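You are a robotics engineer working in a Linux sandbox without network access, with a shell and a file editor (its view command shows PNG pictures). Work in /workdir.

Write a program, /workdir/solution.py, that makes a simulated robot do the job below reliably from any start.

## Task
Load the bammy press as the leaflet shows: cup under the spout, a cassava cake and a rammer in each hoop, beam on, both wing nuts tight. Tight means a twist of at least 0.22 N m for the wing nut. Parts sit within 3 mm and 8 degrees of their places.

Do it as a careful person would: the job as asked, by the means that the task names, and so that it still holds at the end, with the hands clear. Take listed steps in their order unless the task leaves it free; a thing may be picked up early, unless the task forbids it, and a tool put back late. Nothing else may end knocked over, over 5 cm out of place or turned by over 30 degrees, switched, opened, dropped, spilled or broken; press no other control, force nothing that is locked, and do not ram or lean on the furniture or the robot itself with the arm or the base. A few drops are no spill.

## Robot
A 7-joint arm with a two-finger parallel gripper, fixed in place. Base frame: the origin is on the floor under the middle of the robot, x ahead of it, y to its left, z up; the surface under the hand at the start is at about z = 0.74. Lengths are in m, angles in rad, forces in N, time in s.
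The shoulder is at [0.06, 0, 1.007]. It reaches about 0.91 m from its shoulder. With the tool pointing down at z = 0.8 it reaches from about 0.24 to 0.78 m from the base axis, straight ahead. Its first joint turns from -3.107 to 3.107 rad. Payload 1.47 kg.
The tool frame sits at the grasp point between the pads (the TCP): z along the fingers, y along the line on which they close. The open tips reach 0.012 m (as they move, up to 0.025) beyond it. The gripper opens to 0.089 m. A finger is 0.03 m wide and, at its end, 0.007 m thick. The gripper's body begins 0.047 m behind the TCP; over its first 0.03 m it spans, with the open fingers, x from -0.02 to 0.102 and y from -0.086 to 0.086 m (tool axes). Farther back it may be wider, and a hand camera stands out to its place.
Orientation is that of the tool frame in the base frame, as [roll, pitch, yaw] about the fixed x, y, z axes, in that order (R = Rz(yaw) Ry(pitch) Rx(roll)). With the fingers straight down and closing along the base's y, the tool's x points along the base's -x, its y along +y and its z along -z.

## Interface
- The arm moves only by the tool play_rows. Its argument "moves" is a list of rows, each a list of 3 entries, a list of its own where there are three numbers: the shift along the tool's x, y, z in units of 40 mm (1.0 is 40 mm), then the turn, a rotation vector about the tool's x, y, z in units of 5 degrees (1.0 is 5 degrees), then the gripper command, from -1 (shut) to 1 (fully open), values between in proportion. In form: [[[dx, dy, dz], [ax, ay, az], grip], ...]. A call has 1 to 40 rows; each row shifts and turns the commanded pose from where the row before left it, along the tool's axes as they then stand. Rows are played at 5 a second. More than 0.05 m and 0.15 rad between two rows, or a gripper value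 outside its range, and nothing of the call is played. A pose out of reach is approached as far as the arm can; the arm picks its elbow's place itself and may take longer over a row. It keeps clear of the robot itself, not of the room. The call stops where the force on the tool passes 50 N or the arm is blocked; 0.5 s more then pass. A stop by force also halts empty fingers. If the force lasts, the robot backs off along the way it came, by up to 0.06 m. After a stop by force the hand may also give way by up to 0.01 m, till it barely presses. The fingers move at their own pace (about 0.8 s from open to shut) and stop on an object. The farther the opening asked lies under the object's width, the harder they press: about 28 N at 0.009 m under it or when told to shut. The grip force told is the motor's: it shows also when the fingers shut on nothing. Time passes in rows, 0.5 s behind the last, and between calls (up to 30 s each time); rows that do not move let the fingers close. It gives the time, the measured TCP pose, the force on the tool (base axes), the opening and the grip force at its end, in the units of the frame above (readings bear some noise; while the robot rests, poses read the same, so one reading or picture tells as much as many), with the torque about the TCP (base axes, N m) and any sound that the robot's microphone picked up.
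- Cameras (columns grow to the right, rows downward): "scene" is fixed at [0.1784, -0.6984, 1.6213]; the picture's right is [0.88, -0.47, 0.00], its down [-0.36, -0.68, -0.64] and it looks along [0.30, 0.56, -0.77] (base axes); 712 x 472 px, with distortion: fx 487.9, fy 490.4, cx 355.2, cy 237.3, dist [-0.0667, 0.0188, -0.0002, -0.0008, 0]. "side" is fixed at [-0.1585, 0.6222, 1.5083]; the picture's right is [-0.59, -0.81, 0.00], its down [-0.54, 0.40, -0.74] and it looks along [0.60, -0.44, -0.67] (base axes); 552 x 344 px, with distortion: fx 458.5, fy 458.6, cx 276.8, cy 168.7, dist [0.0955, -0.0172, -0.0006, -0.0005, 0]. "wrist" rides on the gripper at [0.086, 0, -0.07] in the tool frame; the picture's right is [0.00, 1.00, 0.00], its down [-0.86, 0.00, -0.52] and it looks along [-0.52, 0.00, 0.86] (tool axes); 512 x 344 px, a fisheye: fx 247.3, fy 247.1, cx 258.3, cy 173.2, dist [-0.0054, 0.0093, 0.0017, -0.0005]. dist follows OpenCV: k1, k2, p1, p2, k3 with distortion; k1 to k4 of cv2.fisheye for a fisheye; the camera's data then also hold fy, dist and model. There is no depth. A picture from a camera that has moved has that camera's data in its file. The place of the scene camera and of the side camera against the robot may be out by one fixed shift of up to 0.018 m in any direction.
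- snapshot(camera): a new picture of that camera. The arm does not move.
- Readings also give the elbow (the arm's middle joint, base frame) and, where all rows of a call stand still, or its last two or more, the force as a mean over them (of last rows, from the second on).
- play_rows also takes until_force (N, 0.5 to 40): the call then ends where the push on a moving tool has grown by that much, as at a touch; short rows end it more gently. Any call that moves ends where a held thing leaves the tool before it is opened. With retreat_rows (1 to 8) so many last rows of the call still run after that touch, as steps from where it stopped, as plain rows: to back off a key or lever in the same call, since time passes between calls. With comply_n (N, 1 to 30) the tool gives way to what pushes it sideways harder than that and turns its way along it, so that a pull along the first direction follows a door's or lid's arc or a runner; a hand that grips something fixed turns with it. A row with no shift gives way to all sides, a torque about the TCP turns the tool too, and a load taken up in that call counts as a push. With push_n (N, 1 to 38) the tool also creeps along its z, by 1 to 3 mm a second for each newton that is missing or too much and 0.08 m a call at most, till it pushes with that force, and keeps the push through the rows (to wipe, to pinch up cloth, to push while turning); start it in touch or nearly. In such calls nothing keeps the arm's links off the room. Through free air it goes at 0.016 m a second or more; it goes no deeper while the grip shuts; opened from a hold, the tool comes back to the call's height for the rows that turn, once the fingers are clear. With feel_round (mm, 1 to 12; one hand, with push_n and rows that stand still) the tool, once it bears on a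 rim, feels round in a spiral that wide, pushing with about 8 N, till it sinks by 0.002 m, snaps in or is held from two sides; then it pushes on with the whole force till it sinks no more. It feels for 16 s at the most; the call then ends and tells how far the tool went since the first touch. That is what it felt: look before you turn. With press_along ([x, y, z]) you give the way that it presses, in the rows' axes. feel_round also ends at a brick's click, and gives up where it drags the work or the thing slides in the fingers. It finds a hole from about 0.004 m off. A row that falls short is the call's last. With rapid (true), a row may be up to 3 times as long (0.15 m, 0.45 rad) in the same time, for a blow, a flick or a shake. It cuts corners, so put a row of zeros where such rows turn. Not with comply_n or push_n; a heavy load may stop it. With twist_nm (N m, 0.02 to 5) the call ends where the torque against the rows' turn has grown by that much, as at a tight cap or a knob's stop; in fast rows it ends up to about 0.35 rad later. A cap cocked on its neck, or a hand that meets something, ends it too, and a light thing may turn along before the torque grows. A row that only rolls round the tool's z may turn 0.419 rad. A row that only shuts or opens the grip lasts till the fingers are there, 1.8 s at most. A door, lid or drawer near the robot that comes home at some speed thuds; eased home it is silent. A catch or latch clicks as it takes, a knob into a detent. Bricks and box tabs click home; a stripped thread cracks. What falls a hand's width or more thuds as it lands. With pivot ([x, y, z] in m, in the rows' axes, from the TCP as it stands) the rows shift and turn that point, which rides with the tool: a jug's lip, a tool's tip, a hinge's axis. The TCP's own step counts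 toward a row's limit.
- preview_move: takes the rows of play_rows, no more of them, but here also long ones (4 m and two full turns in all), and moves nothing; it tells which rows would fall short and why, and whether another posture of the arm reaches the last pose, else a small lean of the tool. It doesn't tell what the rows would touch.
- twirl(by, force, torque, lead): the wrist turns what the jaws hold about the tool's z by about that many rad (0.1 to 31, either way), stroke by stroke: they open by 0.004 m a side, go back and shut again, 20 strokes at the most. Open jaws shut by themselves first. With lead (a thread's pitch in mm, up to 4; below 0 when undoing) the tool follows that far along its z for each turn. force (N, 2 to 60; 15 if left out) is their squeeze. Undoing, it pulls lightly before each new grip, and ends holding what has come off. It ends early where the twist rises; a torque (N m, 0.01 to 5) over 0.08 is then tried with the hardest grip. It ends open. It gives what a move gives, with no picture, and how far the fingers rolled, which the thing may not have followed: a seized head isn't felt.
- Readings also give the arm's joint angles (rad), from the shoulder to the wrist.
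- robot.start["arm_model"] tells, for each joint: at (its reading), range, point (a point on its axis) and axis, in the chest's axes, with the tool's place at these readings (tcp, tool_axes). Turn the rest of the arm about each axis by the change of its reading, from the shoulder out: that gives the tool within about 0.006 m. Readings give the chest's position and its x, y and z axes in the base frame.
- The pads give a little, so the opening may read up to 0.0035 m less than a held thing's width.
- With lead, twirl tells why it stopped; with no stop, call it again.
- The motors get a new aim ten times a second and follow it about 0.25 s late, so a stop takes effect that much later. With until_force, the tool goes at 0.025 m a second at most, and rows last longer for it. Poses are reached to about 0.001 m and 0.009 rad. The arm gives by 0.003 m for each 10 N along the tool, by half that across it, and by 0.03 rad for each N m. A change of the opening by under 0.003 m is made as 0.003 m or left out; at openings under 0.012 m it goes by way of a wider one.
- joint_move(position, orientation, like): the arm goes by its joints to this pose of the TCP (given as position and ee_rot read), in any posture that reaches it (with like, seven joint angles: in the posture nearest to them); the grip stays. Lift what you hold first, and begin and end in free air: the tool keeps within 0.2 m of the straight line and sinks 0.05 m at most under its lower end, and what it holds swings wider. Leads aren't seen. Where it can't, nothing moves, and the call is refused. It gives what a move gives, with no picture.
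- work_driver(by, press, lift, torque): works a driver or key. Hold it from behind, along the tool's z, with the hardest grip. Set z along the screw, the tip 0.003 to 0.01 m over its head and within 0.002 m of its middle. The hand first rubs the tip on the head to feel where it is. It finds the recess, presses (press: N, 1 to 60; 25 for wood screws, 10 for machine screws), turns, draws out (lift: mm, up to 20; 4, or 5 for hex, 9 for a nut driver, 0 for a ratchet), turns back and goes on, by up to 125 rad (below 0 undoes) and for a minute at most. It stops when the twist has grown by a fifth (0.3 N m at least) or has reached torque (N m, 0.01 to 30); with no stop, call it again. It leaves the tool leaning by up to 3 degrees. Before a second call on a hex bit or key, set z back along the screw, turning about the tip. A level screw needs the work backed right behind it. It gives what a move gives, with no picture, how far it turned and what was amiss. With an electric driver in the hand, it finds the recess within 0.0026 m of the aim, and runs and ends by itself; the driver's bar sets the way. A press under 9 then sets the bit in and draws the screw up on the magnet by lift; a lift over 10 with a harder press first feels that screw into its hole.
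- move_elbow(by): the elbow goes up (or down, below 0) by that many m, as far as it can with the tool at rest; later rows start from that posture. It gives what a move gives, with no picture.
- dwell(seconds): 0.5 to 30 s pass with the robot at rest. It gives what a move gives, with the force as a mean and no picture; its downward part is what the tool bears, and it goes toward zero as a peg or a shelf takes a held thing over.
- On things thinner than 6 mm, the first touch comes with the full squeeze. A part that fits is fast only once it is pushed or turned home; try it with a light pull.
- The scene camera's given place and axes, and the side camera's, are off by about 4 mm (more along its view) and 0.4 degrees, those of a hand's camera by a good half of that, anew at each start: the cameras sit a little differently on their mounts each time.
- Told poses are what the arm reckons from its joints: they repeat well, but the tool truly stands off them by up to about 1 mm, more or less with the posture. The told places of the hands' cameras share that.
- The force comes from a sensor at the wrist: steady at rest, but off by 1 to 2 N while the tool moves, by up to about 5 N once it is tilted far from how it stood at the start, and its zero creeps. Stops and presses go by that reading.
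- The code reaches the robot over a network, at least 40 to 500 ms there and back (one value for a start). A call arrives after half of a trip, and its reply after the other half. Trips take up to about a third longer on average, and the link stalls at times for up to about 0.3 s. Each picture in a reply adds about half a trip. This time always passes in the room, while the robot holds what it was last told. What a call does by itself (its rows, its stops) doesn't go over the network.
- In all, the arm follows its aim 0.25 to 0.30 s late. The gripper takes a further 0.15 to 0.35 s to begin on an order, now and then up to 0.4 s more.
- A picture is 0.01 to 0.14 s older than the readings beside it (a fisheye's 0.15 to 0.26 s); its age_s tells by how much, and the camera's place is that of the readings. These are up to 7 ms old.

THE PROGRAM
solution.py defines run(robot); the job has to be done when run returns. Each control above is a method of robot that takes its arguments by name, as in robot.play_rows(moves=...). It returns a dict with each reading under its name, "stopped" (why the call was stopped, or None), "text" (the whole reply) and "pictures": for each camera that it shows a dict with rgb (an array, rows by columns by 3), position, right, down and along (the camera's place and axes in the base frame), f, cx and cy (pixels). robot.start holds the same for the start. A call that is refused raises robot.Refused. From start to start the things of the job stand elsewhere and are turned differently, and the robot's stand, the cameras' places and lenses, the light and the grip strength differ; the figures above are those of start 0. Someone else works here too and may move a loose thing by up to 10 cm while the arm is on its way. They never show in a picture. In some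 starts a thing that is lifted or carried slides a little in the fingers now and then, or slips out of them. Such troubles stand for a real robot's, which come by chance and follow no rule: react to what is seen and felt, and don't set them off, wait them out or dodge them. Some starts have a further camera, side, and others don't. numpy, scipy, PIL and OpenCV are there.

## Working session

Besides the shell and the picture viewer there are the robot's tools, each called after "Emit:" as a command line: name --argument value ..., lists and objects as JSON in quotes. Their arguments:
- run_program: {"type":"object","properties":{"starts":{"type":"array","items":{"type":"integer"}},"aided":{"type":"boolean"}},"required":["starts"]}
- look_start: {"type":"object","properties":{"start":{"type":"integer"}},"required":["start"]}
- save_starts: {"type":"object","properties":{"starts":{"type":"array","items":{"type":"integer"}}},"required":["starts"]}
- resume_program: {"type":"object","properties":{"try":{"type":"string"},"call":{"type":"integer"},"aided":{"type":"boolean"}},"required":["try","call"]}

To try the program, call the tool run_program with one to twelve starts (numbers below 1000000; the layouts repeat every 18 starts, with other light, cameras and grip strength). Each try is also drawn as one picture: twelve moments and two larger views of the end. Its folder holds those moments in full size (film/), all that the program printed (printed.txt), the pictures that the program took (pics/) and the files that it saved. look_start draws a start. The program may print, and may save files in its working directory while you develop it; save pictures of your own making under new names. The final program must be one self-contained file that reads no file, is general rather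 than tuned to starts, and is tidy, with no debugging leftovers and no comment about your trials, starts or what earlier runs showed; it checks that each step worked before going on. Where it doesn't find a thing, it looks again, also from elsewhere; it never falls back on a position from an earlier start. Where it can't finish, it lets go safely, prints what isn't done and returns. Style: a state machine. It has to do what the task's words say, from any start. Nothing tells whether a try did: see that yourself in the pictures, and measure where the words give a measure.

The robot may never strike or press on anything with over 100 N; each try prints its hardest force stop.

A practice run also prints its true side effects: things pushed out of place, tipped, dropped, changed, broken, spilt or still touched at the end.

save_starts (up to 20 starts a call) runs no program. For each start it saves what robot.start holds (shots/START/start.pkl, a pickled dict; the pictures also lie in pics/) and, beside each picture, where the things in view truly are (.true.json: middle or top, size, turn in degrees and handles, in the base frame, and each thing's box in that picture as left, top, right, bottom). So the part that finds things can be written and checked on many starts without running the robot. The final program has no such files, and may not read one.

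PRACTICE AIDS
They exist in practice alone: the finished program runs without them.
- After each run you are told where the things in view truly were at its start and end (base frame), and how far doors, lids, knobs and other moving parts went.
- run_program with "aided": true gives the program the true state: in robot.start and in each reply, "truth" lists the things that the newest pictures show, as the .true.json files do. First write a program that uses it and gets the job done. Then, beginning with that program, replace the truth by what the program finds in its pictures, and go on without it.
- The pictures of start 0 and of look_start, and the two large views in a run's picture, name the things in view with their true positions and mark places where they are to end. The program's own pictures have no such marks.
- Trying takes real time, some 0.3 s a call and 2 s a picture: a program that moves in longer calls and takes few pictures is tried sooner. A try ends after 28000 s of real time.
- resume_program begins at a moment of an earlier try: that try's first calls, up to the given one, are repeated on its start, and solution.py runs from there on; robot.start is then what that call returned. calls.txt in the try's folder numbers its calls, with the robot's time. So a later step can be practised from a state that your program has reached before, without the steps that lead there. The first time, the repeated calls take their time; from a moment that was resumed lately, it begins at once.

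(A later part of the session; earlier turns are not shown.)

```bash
        if apart(rig.aim, shifted(grasp.tool, UP * Planner.HOVER))[1] > 0.2:
            self.travel(shifted(grasp.tool, UP * Planner.HOVER))
        rig.jaws(grasp.opening)
        rig.follow([shifted(grasp.tool, UP * Planner.HOVER)], 0.02)
        if rig.creep(grasp.tool, 0.004, until_force=4) and rig.pose[2, 3] > grasp.tool[2, 3] + 0.005:
            raise Setback("the fingers met something on the way down")
        self.hold = inv(rig.pose) @ self.thing.pose
        self.hold[1, 3] = grasp.hold[1, 3]
        if kind is CAKE:
            for squeeze in (0.005, 0.008):
                rig.jaws(grasp.width - squeeze)
                if rig.reading["finger_force"] > 2.6:
                    break
        else:
            rig.jaws(0.0)
        if not self.holding():
            raise Setback(f"the fingers missed the {kind.name}")
        self.replace(None)
        self.rise(Planner.HOVER)
        self.check_hold()
        return State.CARRY if self.direct else State.SET_ASIDE

    def set_aside(self):
        """Stand the held thing on a free place, as upright as the hand can."""
        planner, rig = self.planner, self.rig
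        for _, lean in planner.outcomes(self.thing.kind, self.hold):
            tool = planner.set_down(self.thing, self.hold, self.grasp.width, lean)
            if tool is not None:
                break
        else:
            raise Setback("no free place to set it down")
        self.travel(shifted(tool, UP * 0.03))
        rig.follow([shifted(tool, UP * 0.012)], 0.02)
        rig.creep(tool, 0.002, until_force=3)
        self.let_go(0.008)
        self.rise(Planner.HOVER)
        tilt = min(self.thing.kind.rests, key=lambda t: abs(np.radians(t) - self.thing.tilt))
        swing = np.cross(UP, self.thing.pose[:3, 2])
        R = turn(swing / (np.linalg.norm(swing) + 1e-12) * (np.radians(tilt) - self.thing.tilt)) @ self.thing.pose[:3, :3]
        self.replace(Thing(self.thing.kind, resting(self.thing.kind, R, [*self.thing.middle[:2], self.world.table])))
        return State.LOCATE

    def carry(self):
        option = self.planner.delivery(self.slot, self.goal(self.slot), self.hold, self.grasp.width)
        if option is None:
            return State.SET_ASIDE
        self.target = option[1]
        self.travel(shifted(self.target @ inv(self.hold), UP * (self.slot.entry + 0.02)))
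        return State.INSERT

    def aim_for(self, view, pose):
        """The aim that brings the held thing to this pose, allowing for how the arm missed its last aim."""
        return pose @ inv(self.hold) @ inv(blend(self.rig.aim, view.tool, 0.6)) @ self.rig.aim

    def insert(self):
        rig, slot = self.rig, self.slot
        nudges = [(0, 0), (0, 0), (0, 1), (0, -1), (1, 0), (-1, 0), (1, 1), (-1, -1), (1, -1), (-1, 1)]
        for nudge in nudges:
            view = self.check_hold()
            hover = shifted(self.target, UP * (slot.entry + 0.005))
            if apart(view.tool @ self.hold, hover)[1] > 0.05:
                option = self.planner.delivery(slot, self.goal(slot), self.hold, self.grasp.width)
                if option is None:
                    break
                self.target = option[1]
                self.travel(shifted(self.target @ inv(self.hold), UP * (slot.entry + 0.02)))
                view = self.check_hold()
            seat = self.aim_for(view, self.target @ frame(p=(nudge[0] * 0.0009, nudge[1] * 0.0009, 0)))
            rig.follow([shifted(seat, UP * (slot.entry + 0.005))], 0.01)
            bottom = slot.release - (0 if slot.kind is CAKE else 0.003)
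            stopped = rig.creep(shifted(seat, UP * max(bottom, slot.entry - 0.008)), 0.0015, until_force=slot.force)
            if not stopped and slot.entry - 0.008 > bottom:
                rig.creep(shifted(seat, UP * bottom), 0.0025, until_force=slot.force)
            left = rig.pose[2, 3] - seat[2, 3] - slot.release
            if slot.kind is NUT:
                return State.START_THREAD
            if left < (0.002 if slot.kind in (HOOP, CUP) else 0.004):
                self.let_go(0.004)
                self.rise(max(0.03, slot.entry * (slot.kind is BOARD)))
                return State.VERIFY
            rig.follow([shifted(seat, UP * (slot.entry + 0.012))], 0.01)
        self.rise(0.02)
        return State.SET_ASIDE

    def start_thread(self):
        """Turn the nut once round under a light push; a light pull then tells whether the thread has it."""
        rig = self.rig
        axis = carry(self.hold, (0, 0, 0))
        angle = 2.6 - rig.wrist
        count = math.ceil(angle / 0.13)
        rig.play([rig.aim @ self.hold @ frame(about_z(-angle * (i + 1) / count)) @ inv(self.hold) for i in range(count)], push_n=4)
        rig.aim = seated = rig.pose
        if not rig.creep(shifted(seated, UP * 0.006), 0.001, until_force=7):
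            self.rise(0.015)
            self.slot.tries += 1
            return State.SET_ASIDE if self.slot.tries % 3 == 0 else State.CARRY
        rig.creep(seated, 0.002)
        self.let_go(0.006)
        return State.TIGHTEN

    def tighten(self):
        """Half-turn strokes by the flats of the wings until the twist rises, then small steps to a firm twist."""
        rig, goal = self.rig, self.goal(self.slot)
        wings, height = heading(self.thing.pose[:3, 0]), self.thing.pose[2, 3] - goal[2, 3]
        outward = self.planner.outward(goal[:3, 3])
        for _ in range(30):
            wrist = (outward - wings + 2.8) % np.pi - 2.8
            rig.roll(wrist - (outward - heading(rig.aim[:3, 0]) + np.pi) % (2 * np.pi) + np.pi, 0.4)
            rig.aim = rig.pose
            start = frame(hand(outward - wrist), goal[:3, 3] + UP * (max(height, 0) + 0.0135 + fingertip(0.0044)))
            rig.creep(start, 0.004)
            idle = rig.wait()["torque"][2]
            rig.jaws(0.0)
            if not 0.002 < rig.width < 0.008:
                raise Setback("the wings are not between the fingers")
            angle = 1.5 - wrist
            sink = PITCH * angle / (2 * np.pi)
            if rig.creep(shifted(start, -UP * sink) @ frame(about_z(angle / 2)), 1, twist_nm=0.13) or \
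                    rig.creep(shifted(start, -UP * sink) @ frame(about_z(angle)), 1, twist_nm=0.13):
                twists = [0.0]
                while len(twists) < 16 and min(twists[-2:]) < FIRM_TWIST:
                    rig.roll(0.04, 0.1)
                    twists.append(rig.reading["torque"][2] - idle)
                if min(twists[-2:]) >= FIRM_TWIST:
                    print(f"wing nut turned to {twists[-1]:.2f} N m")
                    self.thing = Thing(NUT, frame(about_z(heading(rig.pose[:3, 0])), goal[:3, 3]))
                    rig.jaws(0.056)
                    self.rise(0.04)
                    return State.VERIFY
            wings, height = heading(rig.pose[:3, 0]), height - sink
            rig.jaws(0.056)
        raise Setback("the wing nut does not come tight")

    def verify(self):
        world, slot, goal = self.world, self.slot, self.goal(self.slot)
        placed = Thing(slot.kind, frame(self.thing.pose[:3, :3], goal[:3, 3]))
        world.placed.append(placed)
        self.rig.opening = WIDE
        try:
            view = self.look_at(placed.middle, 0.27 if slot.kind.long else 0.2)
        finally:
            world.placed.remove(placed)
        swing = Rotation.align_vectors([UP], [placed.pose[:3, 2]])[0].as_matrix()
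        placed.pose[:3, :3] = swing @ placed.pose[:3, :3]
        found = sharpen([view], placed, (0.003, 0.003, 0.0003, 0, 0, 0.02), [world.press])
        if found.score < slot.kind.doubtful or apart(found.pose, placed.pose)[0] > 0.003:
            print(f"the {slot.kind.name} is not in its place")
            return State.SEARCH
        slot.thing = found
        world.placed.append(found)
        print(f"{slot.kind.name} in place")
        return State.CHOOSE

    def recover(self):
        """After a setback: free the hand, rise, and look for the thing again."""
        rig = self.rig
        if self.planner is None or self.slot is None:
            return State.SURVEY
        self.slot.tries += 1
        if self.slot.tries > 14:
            return State.FINISH
        rig.wait()
        rig.aim = rig.pose
        if self.hold is not None:
            if self.holding() and not any(t is self.thing for t in self.world.loose):
                return State.SET_ASIDE
            self.let_go(0.008)
        self.rise(max(0.0, min(0.06, self.world.table + 0.2 - rig.aim[2, 3])))
        return State.SEARCH

    def finish(self):
        undone = [slot.kind.name for slot in self.slots if slot.thing is None]
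        print("not done: " + ", ".join(undone) if undone else "the press is loaded")
        if self.planner is not None:
            self.look_at(self.world.press.middle, 0.35, lean=0.8)
        return State.DONE


def run(robot):
    Job(robot).run()
E
python - <<'E'
s=open('job.py').read()
s=s.replace("    GRASP = auto()","    TAKE = auto()").replace("State.GRASP","State.TAKE").replace("def grasp_(self)","def take(self)")
s=s.replace("    CARRY = auto()","    BRING = auto()").replace("State.CARRY","State.BRING").replace("def carry(self)","def bring(self)")
s=s.replace("        axis = carry(self.hold, (0, 0, 0))\n","")
open('job.py','w').write(s)
s=open('models.py').read()
s=s.replace("ROD_X, ROD_TOP,","""TABLE, WIDE = 0.74, 0.089
PITCH, FIRM_TWIST = 0.00125, 0.36
STRIDE = np.array([35, 35, 0, 25, 14, 18, 10])  # path samples for each radian of each joint
ROD_X, ROD_TOP,""").replace("""is not believed
""","""is not believed
    most_lean: float = 20  # degrees that the hand may lean when it puts the thing in its place
""")
s=s.replace("""    def distance(self, points):""","""    @property
    def bottom(self):
        return carry(self.pose, self.kind.shape.corners)[:, 2].min()

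    def distance(self, points):""").replace("0.023, (0, 90, 124), 2)","0.023, (0, 90, 124), 2, 0.25, 0)")
open('models.py','w').write(s)
s=open('world.py').read()
s=s.replace("""    def spots(self, near=None, radius=None):
        spots = self.grid[self.table]""","""    def spots(self, near=None, radius=None, step=1):
        spots = self.grid[::step, ::step][self.table[::step, ::step]]""")
open('world.py','w').write(s)
s=open('plan.py').read()
s=s.replace(" or self.over_table(shifted(grasp.tool, grasp.tool[:3, 2] * -0.0), grasp.width) < 0:",":")
open('plan.py','w').write(s)
E
cat > x_rec.py <<'E'


import pickle, time, traceback
np.set_printoptions(suppress=True,linewidth=200,precision=2)
TRACE=[]
def note(*a): TRACE.append(' '.join(str(x) for x in a))
class Rec:
    def __init__(s,robot): s.robot=robot; s.start=robot.start; s.Refused=robot.Refused; s.log=[]; s.truth=[]; s.last=robot.start; s.npic=0
    def __getattr__(s,name):
        def call(**kw):
            try: r=getattr(s.robot,name)(**kw)
            except s.Refused as e: s.log.append((name,kw,str(e))); raise
            k=dict(r); k.pop('text',None)
            if r.get('pictures'):
                s.npic+=1; s.truth=r.get('truth') or []
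            s.log.append((name,kw,k)); s.last=r
            extra={a:r[a] for a in r if any(w in a for w in('sound','hear','reach','short')) }
            if extra: note('      !',extra)
            return r
        return call
def mm(x): return (np.asarray(x)*1000).round(1)
def dpose(a,b): return '%s mm %s deg'%(mm(a[:3,3]-b[:3,3]),np.degrees(Rotation.from_matrix(a[:3,:3]@b[:3,:3].T).as_rotvec()).round(1))
def desc(job,t):
    s='%s %s tilt %.0f sc %.2f'%(t.kind.name,mm(t.middle),np.degrees(t.tilt),t.score)
    T=[(np.linalg.norm(np.array(x['centre'])-t.middle),x) for x in job.robot.truth if t.kind.name.split()[-1] in x['name']]
    if T:
        x=min(T,key=lambda a:a[0])[1]; s+=' | true-est %s tilt %s'%(mm(x['centre']+job.rig.offset-t.middle),x['tilt'])
    return s
def instrument(job):
    rec=job.robot
    def wrap(name):
        f=getattr(job,name)
        def g():
            t0=time.process_time(); n0=len(rec.log)
            try: out=f()
            except Exception as e: note('%d p%d %s !! %s'%(n0,rec.npic,name,e)); raise
            s=''
            if name in('locate','approach','search'): s=desc(job,job.thing)
            if name=='approach' and job.grasp: s+=' style %s cost %.1f direct %s'%(job.grasp.style,job.grasp.cost,job.direct)
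            if name=='take': s='w %s f %s'%(job.rig.width,job.rig.reading['finger_force'])
            if name=='verify' and job.slot.thing: s=desc(job,job.slot.thing)+' off goal %s'%mm(job.slot.thing.pose[:3,3]-job.goal(job.slot)[:3,3])
            if name=='calibrate' and job.world: s='press %s sc %.2f mount %s offset %s leaflet %s %.2f'%(mm(job.world.press.pose[:3,3]),job.world.press.score,dpose(job.rig.camera.mount,np.eye(4)),mm(job.rig.offset),dpose(inv(job.world.press.pose)@job.world.leaflet.pose,np.eye(4)),job.world.leaflet.score)
            if name=='take_stock': s=' '.join('%s:%.2f%s'%(t.kind.name[-4:],t.score,'/%.0f'%np.degrees(t.tilt) if t.tilt>0.01 else '') for t in job.world.loose)
            if name not in('choose','bring') or out.name not in('LOCATE','INSERT'): note('%d p%d %s->%s %.0fs %s'%(n0,rec.npic,name,out.name,time.process_time()-t0,s))
            return out
        setattr(job,name,g)
    for st in State:
        if st.name!='DONE': wrap(st.name.lower())
    hp=job.held_pose
    def held(view):
        h=hp(view)
        if h is not None:
            t=fit([view],Thing(job.thing.kind,view.tool@h),(0,)*6); note('    p%d hold moved'%rec.npic,dpose(h,job.hold),desc(job,t)[len(t.kind.name):].split('tilt',1)[1],'aim err',dpose(view.tool,job.rig.aim))
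        return h
    job.held_pose=held
    cr=job.rig.creep
    def creep(tool,step,**kw):
        r=cr(tool,step,**kw)
        if r: note('    stop',kw,'short by',mm(job.rig.pose[2,3]-tool[2,3]),'F',job.rig.reading['wrist_force'],'M',job.rig.reading['torque'])
        return r
    job.rig.creep=creep
import builtins
def print(*a): note('  >',*a)
def run(robot):
    rec=Rec(robot); job=Job(rec); instrument(job)
    try: job.run()
    except Exception: note(traceback.format_exc()); builtins.print(traceback.format_exc()[-600:])
    open('trace.txt','w').write('\n'.join(TRACE)+'\n')
    pickle.dump((robot.start,rec.log),open('log.pkl','wb'))
    builtins.print([t for t in TRACE if t.startswith('  >')][-1:])
E
cat > build.sh <<'E'
cd /workdir/dev
cat head.py geom.py shape.py models.py vision.py world.py plan.py rig.py job.py > ../solution.py
[ "$1" = final ] || cat x_rec.py >> ../solution.py
python -c "import ast;ast.parse(open('/workdir/solution.py').read())"
E
sed -i "s/'world','plan')/'world','plan','rig','job')/" lib.py; sh build.sh; wc ../solution.py
cat > x_stock.py <<'E'
from lib import *
class Fake:
    Refused=KeyError
ims=[]
for s in map(int,sys.argv[1:]):
    L,T=load(s); f=Fake(); f.start=pickle.load(open(f'/workdir/shots/{s}/start.pkl','rb')); job=Job(f); it=iter(L[1:])
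    job.rig.jaws=job.rig.swing=lambda *a:None; job.rig.look=lambda:View(next(it)['pic'],0.089,job.rig.camera)
    t0=time.time(); job.survey(); t1=time.time(); job.take_stock(); w=job.world
    o=[]
    for t in w.loose:
        e,nm=min((np.linalg.norm(np.array(x['centre'][:2])-t.middle[:2]),x['name']) for x in T)
        o.append('%s%.2f%s'%(t.kind.name[-3:],t.score,'' if e<0.018 and t.kind.name in nm else '(WRONG %s)'%nm))
    print(s,'%.0fs %.0fs'%(t1-t0,time.time()-t1),len(o),' '.join(o),'leaf',(inv(w.press.pose)@w.leaflet.pose)[:2,3],'%.2f'%w.leaflet.score)
    ims.append(draw(best_views(job.views,w.leaflet.pose[:3,3],[])[0],[w.leaflet]+w.loose))
montage(ims,3,'../v/a.png')
E
python x_stock.py 0 1 2 3 6 8
```

```text
 1557  8670 74543 ../solution.py
0 8s 16s 14 ard0.63 eam0.80 ake0.90 ake0.84 ake0.84 mer0.68 mer0.67 mer0.65 nut0.45 nut0.36 cup0.61 oop0.59 oop0.58 oop0.57 leaf [-0.03  0.16] 0.69
1 8s 16s 14 ard0.62 eam0.86 ake0.85 ake0.81 ake0.80 mer0.73 mer0.70 mer0.69 nut0.50 nut0.47 cup0.76 oop0.61 oop0.60 oop0.46 leaf [0.078 0.18 ] 0.55
2 8s 17s 14 ard0.56 eam0.83 ake0.84 ake0.76 ake0.74 mer0.67 mer0.66 mer0.65 nut0.47 nut0.45 oop0.68 oop0.64 cup0.56 oop0.47 leaf [0.002 0.192] 0.75
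3 8s 16s 14 ard0.58 eam0.81 ake0.74 ake0.72 ake0.69 mer0.68 mer0.60 mer0.59 nut0.41 nut0.36 oop0.57 oop0.57 cup0.59 oop0.47 leaf [0.086 0.204] 0.57
6 8s 12s 14 ard0.56 eam0.82 ake0.82 ake0.75 ake0.74 mer0.61 mer0.58 mer0.56 nut0.52 nut0.42 oop0.69 oop0.55 cup0.58 oop0.47 leaf [0.026 0.208] 0.59
8 8s 12s 14 ard0.58 eam0.86 ake0.79 ake0.79 ake0.78 mer0.66 mer0.62 mer0.62 nut0.46 nut0.46 oop0.69 oop0.67 oop0.58 cup0.57 leaf [0.078 0.2  ] 0.74
```

View /workdir/v/a.png

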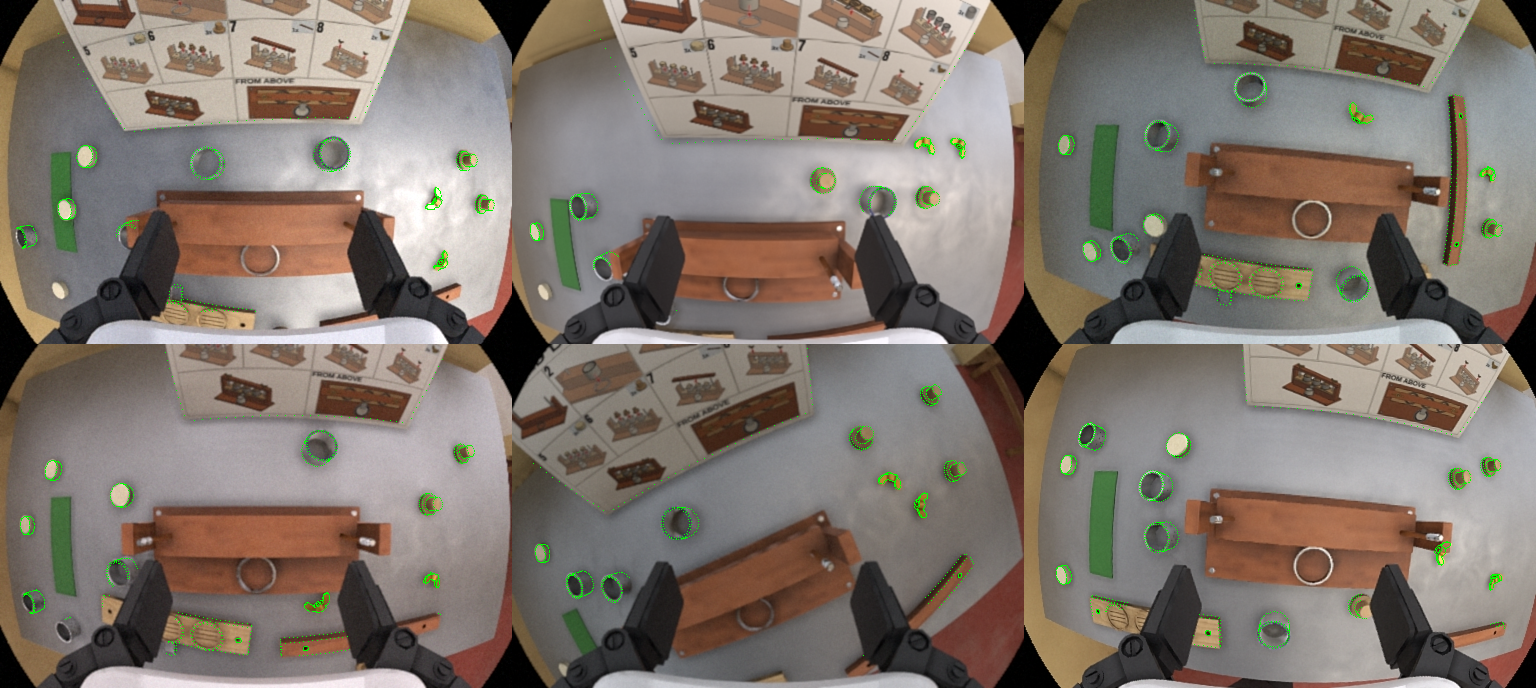

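```bash
cd /workdir; ls; ls dev; wc -l dev/*.py; cat dev/build.sh; cat dev/head.py dev/geom.py dev/shape.py
```

```text
dev
pics
runs
shots
solution.py
start0
tools.py
v
base.py
build.sh
cam0.py
geom.py
head.py
job.py
kin.py
lib.py
models.py
plan.py
press.pkl
rig.py
shape.py
vision.py
world.py
x_col.py
x_cons.py
x_det.py
x_dims.py
x_hand.py
x_harness.py
x_model0.py
x_nut.py
x_nut2.py
x_ortho.py
x_parts.py
x_parts2.py
x_press.py
x_rec.py
x_stock.py
    20 dev/base.py
    19 dev/cam0.py
    94 dev/geom.py
    10 dev/head.py
   459 dev/job.py
   100 dev/kin.py
    19 dev/lib.py
   136 dev/models.py
   245 dev/plan.py
    98 dev/rig.py
    92 dev/shape.py
   236 dev/vision.py
   117 dev/world.py
    28 dev/x_col.py
    19 dev/x_cons.py
    20 dev/x_det.py
    62 dev/x_dims.py
     7 dev/x_hand.py
    44 dev/x_harness.py
     1 dev/x_model0.py
    11 dev/x_nut.py
    11 dev/x_nut2.py
     9 dev/x_ortho.py
    14 dev/x_parts.py
    45 dev/x_parts2.py
    21 dev/x_press.py
    70 dev/x_rec.py
    15 dev/x_stock.py
  2022 total
cd /workdir/dev
cat head.py geom.py shape.py models.py vision.py world.py plan.py rig.py job.py > ../solution.py
[ "$1" = final ] || cat x_rec.py >> ../solution.py
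python -c "import ast;ast.parse(open('/workdir/solution.py').read())"
"""Loads the bammy press: cup, drain board, hoops, cakes, rammers, beam and both wing nuts."""
import math
from dataclasses import dataclass
from enum import Enum, auto
from functools import cached_property, lru_cache

import cv2
import numpy as np
from scipy.spatial.transform import Rotation

UP = np.array([0.0, 0.0, 1.0])
CAMERA = np.array([[0.0, -0.85561, -0.51762, 0.086], [1, 0, 0, 0], [0, -0.51762, 0.85561, -0.07], [0, 0, 0, 1]])


def turn(vector):
    return Rotation.from_rotvec(vector).as_matrix()


def about_z(angle):
    return turn(UP * angle)


def frame(R=None, p=(0, 0, 0)):
    T = np.eye(4)
    if R is not None:
        T[:3, :3] = R
    T[:3, 3] = p
    return T


def inv(T):
    return frame(T[:3, :3].T, -T[:3, :3].T @ T[:3, 3])


def carry(T, points):
    return np.asarray(points) @ T[:3, :3].T + T[:3, 3]


def shifted(T, by):
    return frame(T[:3, :3], T[:3, 3] + by)


def hand(side, lean=0.0):
    """Tool axes with the camera on the heading `side`; lean > 0 swings the fingers to that side."""
    return about_z(side) @ turn([0, -lean, 0]) @ np.diag([1.0, -1.0, -1.0])


def looking(target, distance, side, lean=0.0):
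    R = hand(side, lean)
    return frame(R, np.asarray(target) - R @ (CAMERA[:3, 2] * distance + CAMERA[:3, 3]))


class Arm:
    """Kinematics in the elbow-up posture (third joint at zero)."""

    def __init__(self, start):
        model = start["arm_model"]
        chest = np.array(start["chest position"], float)
        self.at = np.array(model["at"])
        self.low, self.high = np.array(model["range"]).T
        self.points = np.array(model["point"]) + chest
        self.axes = np.array(model["axis"])
        self.axes /= np.linalg.norm(self.axes, axis=1, keepdims=True)
        self.tcp = np.array(model["tcp"]) + chest
        self.tool = Rotation.from_matrix(np.array(model["tool_axes"]).T).as_matrix()
        self.shoulder = self.points[0]

    def forward(self, q):
        n = len(q)
        R, t = np.tile(np.eye(3), (n, 1, 1)), np.zeros((n, 3))
        points, axes = np.empty((n, 7, 3)), np.empty((n, 7, 3))
        for j in range(7):
            points[:, j], axes[:, j] = R @ self.points[j] + t, R @ self.axes[j]
            R = R @ turn(np.outer(q[:, j] - self.at[j], self.axes[j]))
            t = points[:, j] - R @ self.points[j]
        T = np.tile(np.eye(4), (n, 1, 1))
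        T[:, :3, :3], T[:, :3, 3] = R @ self.tool, R @ self.tcp + t
        return T, points, axes

    def solve(self, poses):
        """Joint angles for each pose, and whether it is reached with room to spare."""
        poses = np.asarray(poses).reshape(-1, 4, 4)
        wrist = poses[:, :3, 3] - 0.247 * poses[:, :3, 2] - self.shoulder
        q = np.tile([0.0, 0.3, 0.0, 1.6, 0.0, 1.2, 0.0], (len(poses), 1))
        q[:, 0] = np.arctan2(wrist[:, 1], wrist[:, 0])
        free = [0, 1, 3, 4, 5, 6]
        for i in range(40):
            T, points, axes = self.forward(q)
            spin = Rotation.from_matrix(poses[:, :3, :3] @ T[:, :3, :3].transpose(0, 2, 1))
            if i == 0:
                quat = spin.as_quat()
                q[:, 6] = 2 * np.arctan2((quat[:, :3] * axes[:, 6]).sum(1), quat[:, 3])
                continue
            error = np.hstack([poses[:, :3, 3] - T[:, :3, 3], 0.3 * spin.as_rotvec()])
            if np.abs(error).max() < 1e-5:
                break
            J = np.concatenate([np.cross(axes, T[:, None, :3, 3] - points), 0.3 * axes], 2)[:, free]
            step = np.linalg.solve(J @ J.transpose(0, 2, 1) + 2e-4 * np.eye(6), J @ error[..., None])[..., 0]
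            q[:, free] += step / np.maximum(1, np.abs(step).max(1, keepdims=True) / 0.4)
            q[:, :6] = np.clip(q[:, :6], self.low[:6], self.high[:6])
            q[:, 3] = np.maximum(q[:, 3], 0.42)
        q[:, 6] = (q[:, 6] + np.pi) % (2 * np.pi) - np.pi
        room = np.minimum(q - self.low, self.high - q).min(1)
        return q, (np.abs(error).max(1) < 4e-4) & (room > 0.08)


class Shape:
    """A rigid thing: convex solids, and the outlines that a camera may see of them."""

    def __init__(self, pitch=0.004):
        self.pitch = pitch
        self.solids = []
        self.points, self.tangents, self.radii = np.zeros((0, 3)), np.zeros((0, 3)), np.zeros(0)

    @cached_property
    def corners(self):
        return np.vstack([corners for _, _, corners in self.solids])

    @cached_property
    def bounds(self):
        return self.corners.min(0), self.corners.max(0)

    @cached_property
    def size(self):
        return np.linalg.norm(self.corners, axis=1).max()

    def _outline(self, points, tangents, radius):
        self.points = np.vstack([self.points, points])
        self.tangents = np.vstack([self.tangents, tangents])
        self.radii = np.r_[self.radii, np.full(len(points), radius)]
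        return self

    def line(self, a, b, radius=0.0, count=None):
        """An edge, or with a radius one flank of a rod."""
        a, b = np.array(a, float), np.array(b, float)
        length = np.linalg.norm(b - a)
        count = count or max(1, round(length / self.pitch))
        along = (np.arange(count) + 1.0)[:, None] / (count + 1)
        return self._outline(a + along * (b - a), np.tile((b - a) / length, (count, 1)), radius)

    def circle(self, x, y, z, radius, thick=0.0, count=None):
        """A round edge; `thick` > 0 is the outer flank of a ring of wire, < 0 the inner one."""
        count = count or max(12, round(2 * np.pi * radius / self.pitch))
        a = np.arange(count) * 2 * np.pi / count
        out = np.c_[np.cos(a), np.sin(a), 0 * a]
        return self._outline([x, y, z] + radius * out, np.cross(UP, out), thick)

    def prism(self, polygon, z0, z1, T=np.eye(4), edges=True):
        polygon = np.array(polygon, float)
        low, high = (carry(T, np.c_[polygon, np.full(len(polygon), z)]) for z in (z0, z1))
        normals = np.vstack([np.cross(np.roll(low, -1, 0) - low, T[:3, 2]), T[:3, 2], -T[:3, 2]])
        normals /= np.linalg.norm(normals, axis=1, keepdims=True)
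        corners = np.vstack([low, high])
        self.solids.append((normals, (normals @ corners.T).max(1), corners))
        for i in range(len(polygon) if edges else 0):
            self.line(low[i - 1], low[i]).line(high[i - 1], high[i]).line(low[i], high[i])
        return self

    def box(self, x0, x1, y0, y1, z0, z1, edges=True):
        (x0, x1), (y0, y1) = sorted((x0, x1)), sorted((y0, y1))
        return self.prism([(x0, y0), (x1, y0), (x1, y1), (x0, y1)], z0, z1, edges=edges)

    def drum(self, x, y, radius, z0, z1, rims=True, flanks=True):
        a = np.arange(16) * np.pi / 8
        self.prism(np.c_[x + radius * np.cos(a), y + radius * np.sin(a)], z0, z1, edges=False)
        if rims:
            self.circle(x, y, z0, radius).circle(x, y, z1, radius)
        if flanks:
            self.line((x, y, z0), (x, y, z1), radius).line((x, y, z0), (x, y, z1), -radius)
        return self

    def contour(self, eye):
        """The outline points as they lie for an eye at this place (in the shape's frame)."""
        sight = eye - self.points
        sight -= (sight * self.tangents).sum(1, keepdims=True) * self.tangents
        distance = np.linalg.norm(sight, axis=1, keepdims=True) + 1e-9
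        sight /= distance
        radius = self.radii[:, None]
        sine = np.minimum(np.abs(radius) / distance, 1)
        return self.points + radius * np.sqrt(1 - sine ** 2) * np.cross(self.tangents, sight) + np.abs(radius) * sine * sight

    def hides(self, eye, points, swell=-0.0003):
        """Which of the points have one of the solids between them and the eye."""
        hidden = np.zeros(len(points), bool)
        for normals, offsets, _ in self.solids:
            gap = offsets + swell - points @ normals.T
            rate = (eye - points) @ normals.T
            at = gap / np.where(np.abs(rate) < 1e-12, 1e-12, rate)
            enter = np.maximum(np.where(rate < 0, at, 0).max(1), 0)
            leave = np.minimum(np.where(rate >= 0, at, 1).min(1), 1)
            hidden |= enter < leave
        return hidden

    def distance(self, points):
        """About how far each point is from the solids (below zero inside)."""
        return np.min([(points @ normals.T - offsets).max(-1) for normals, offsets, _ in self.solids], 0)
```

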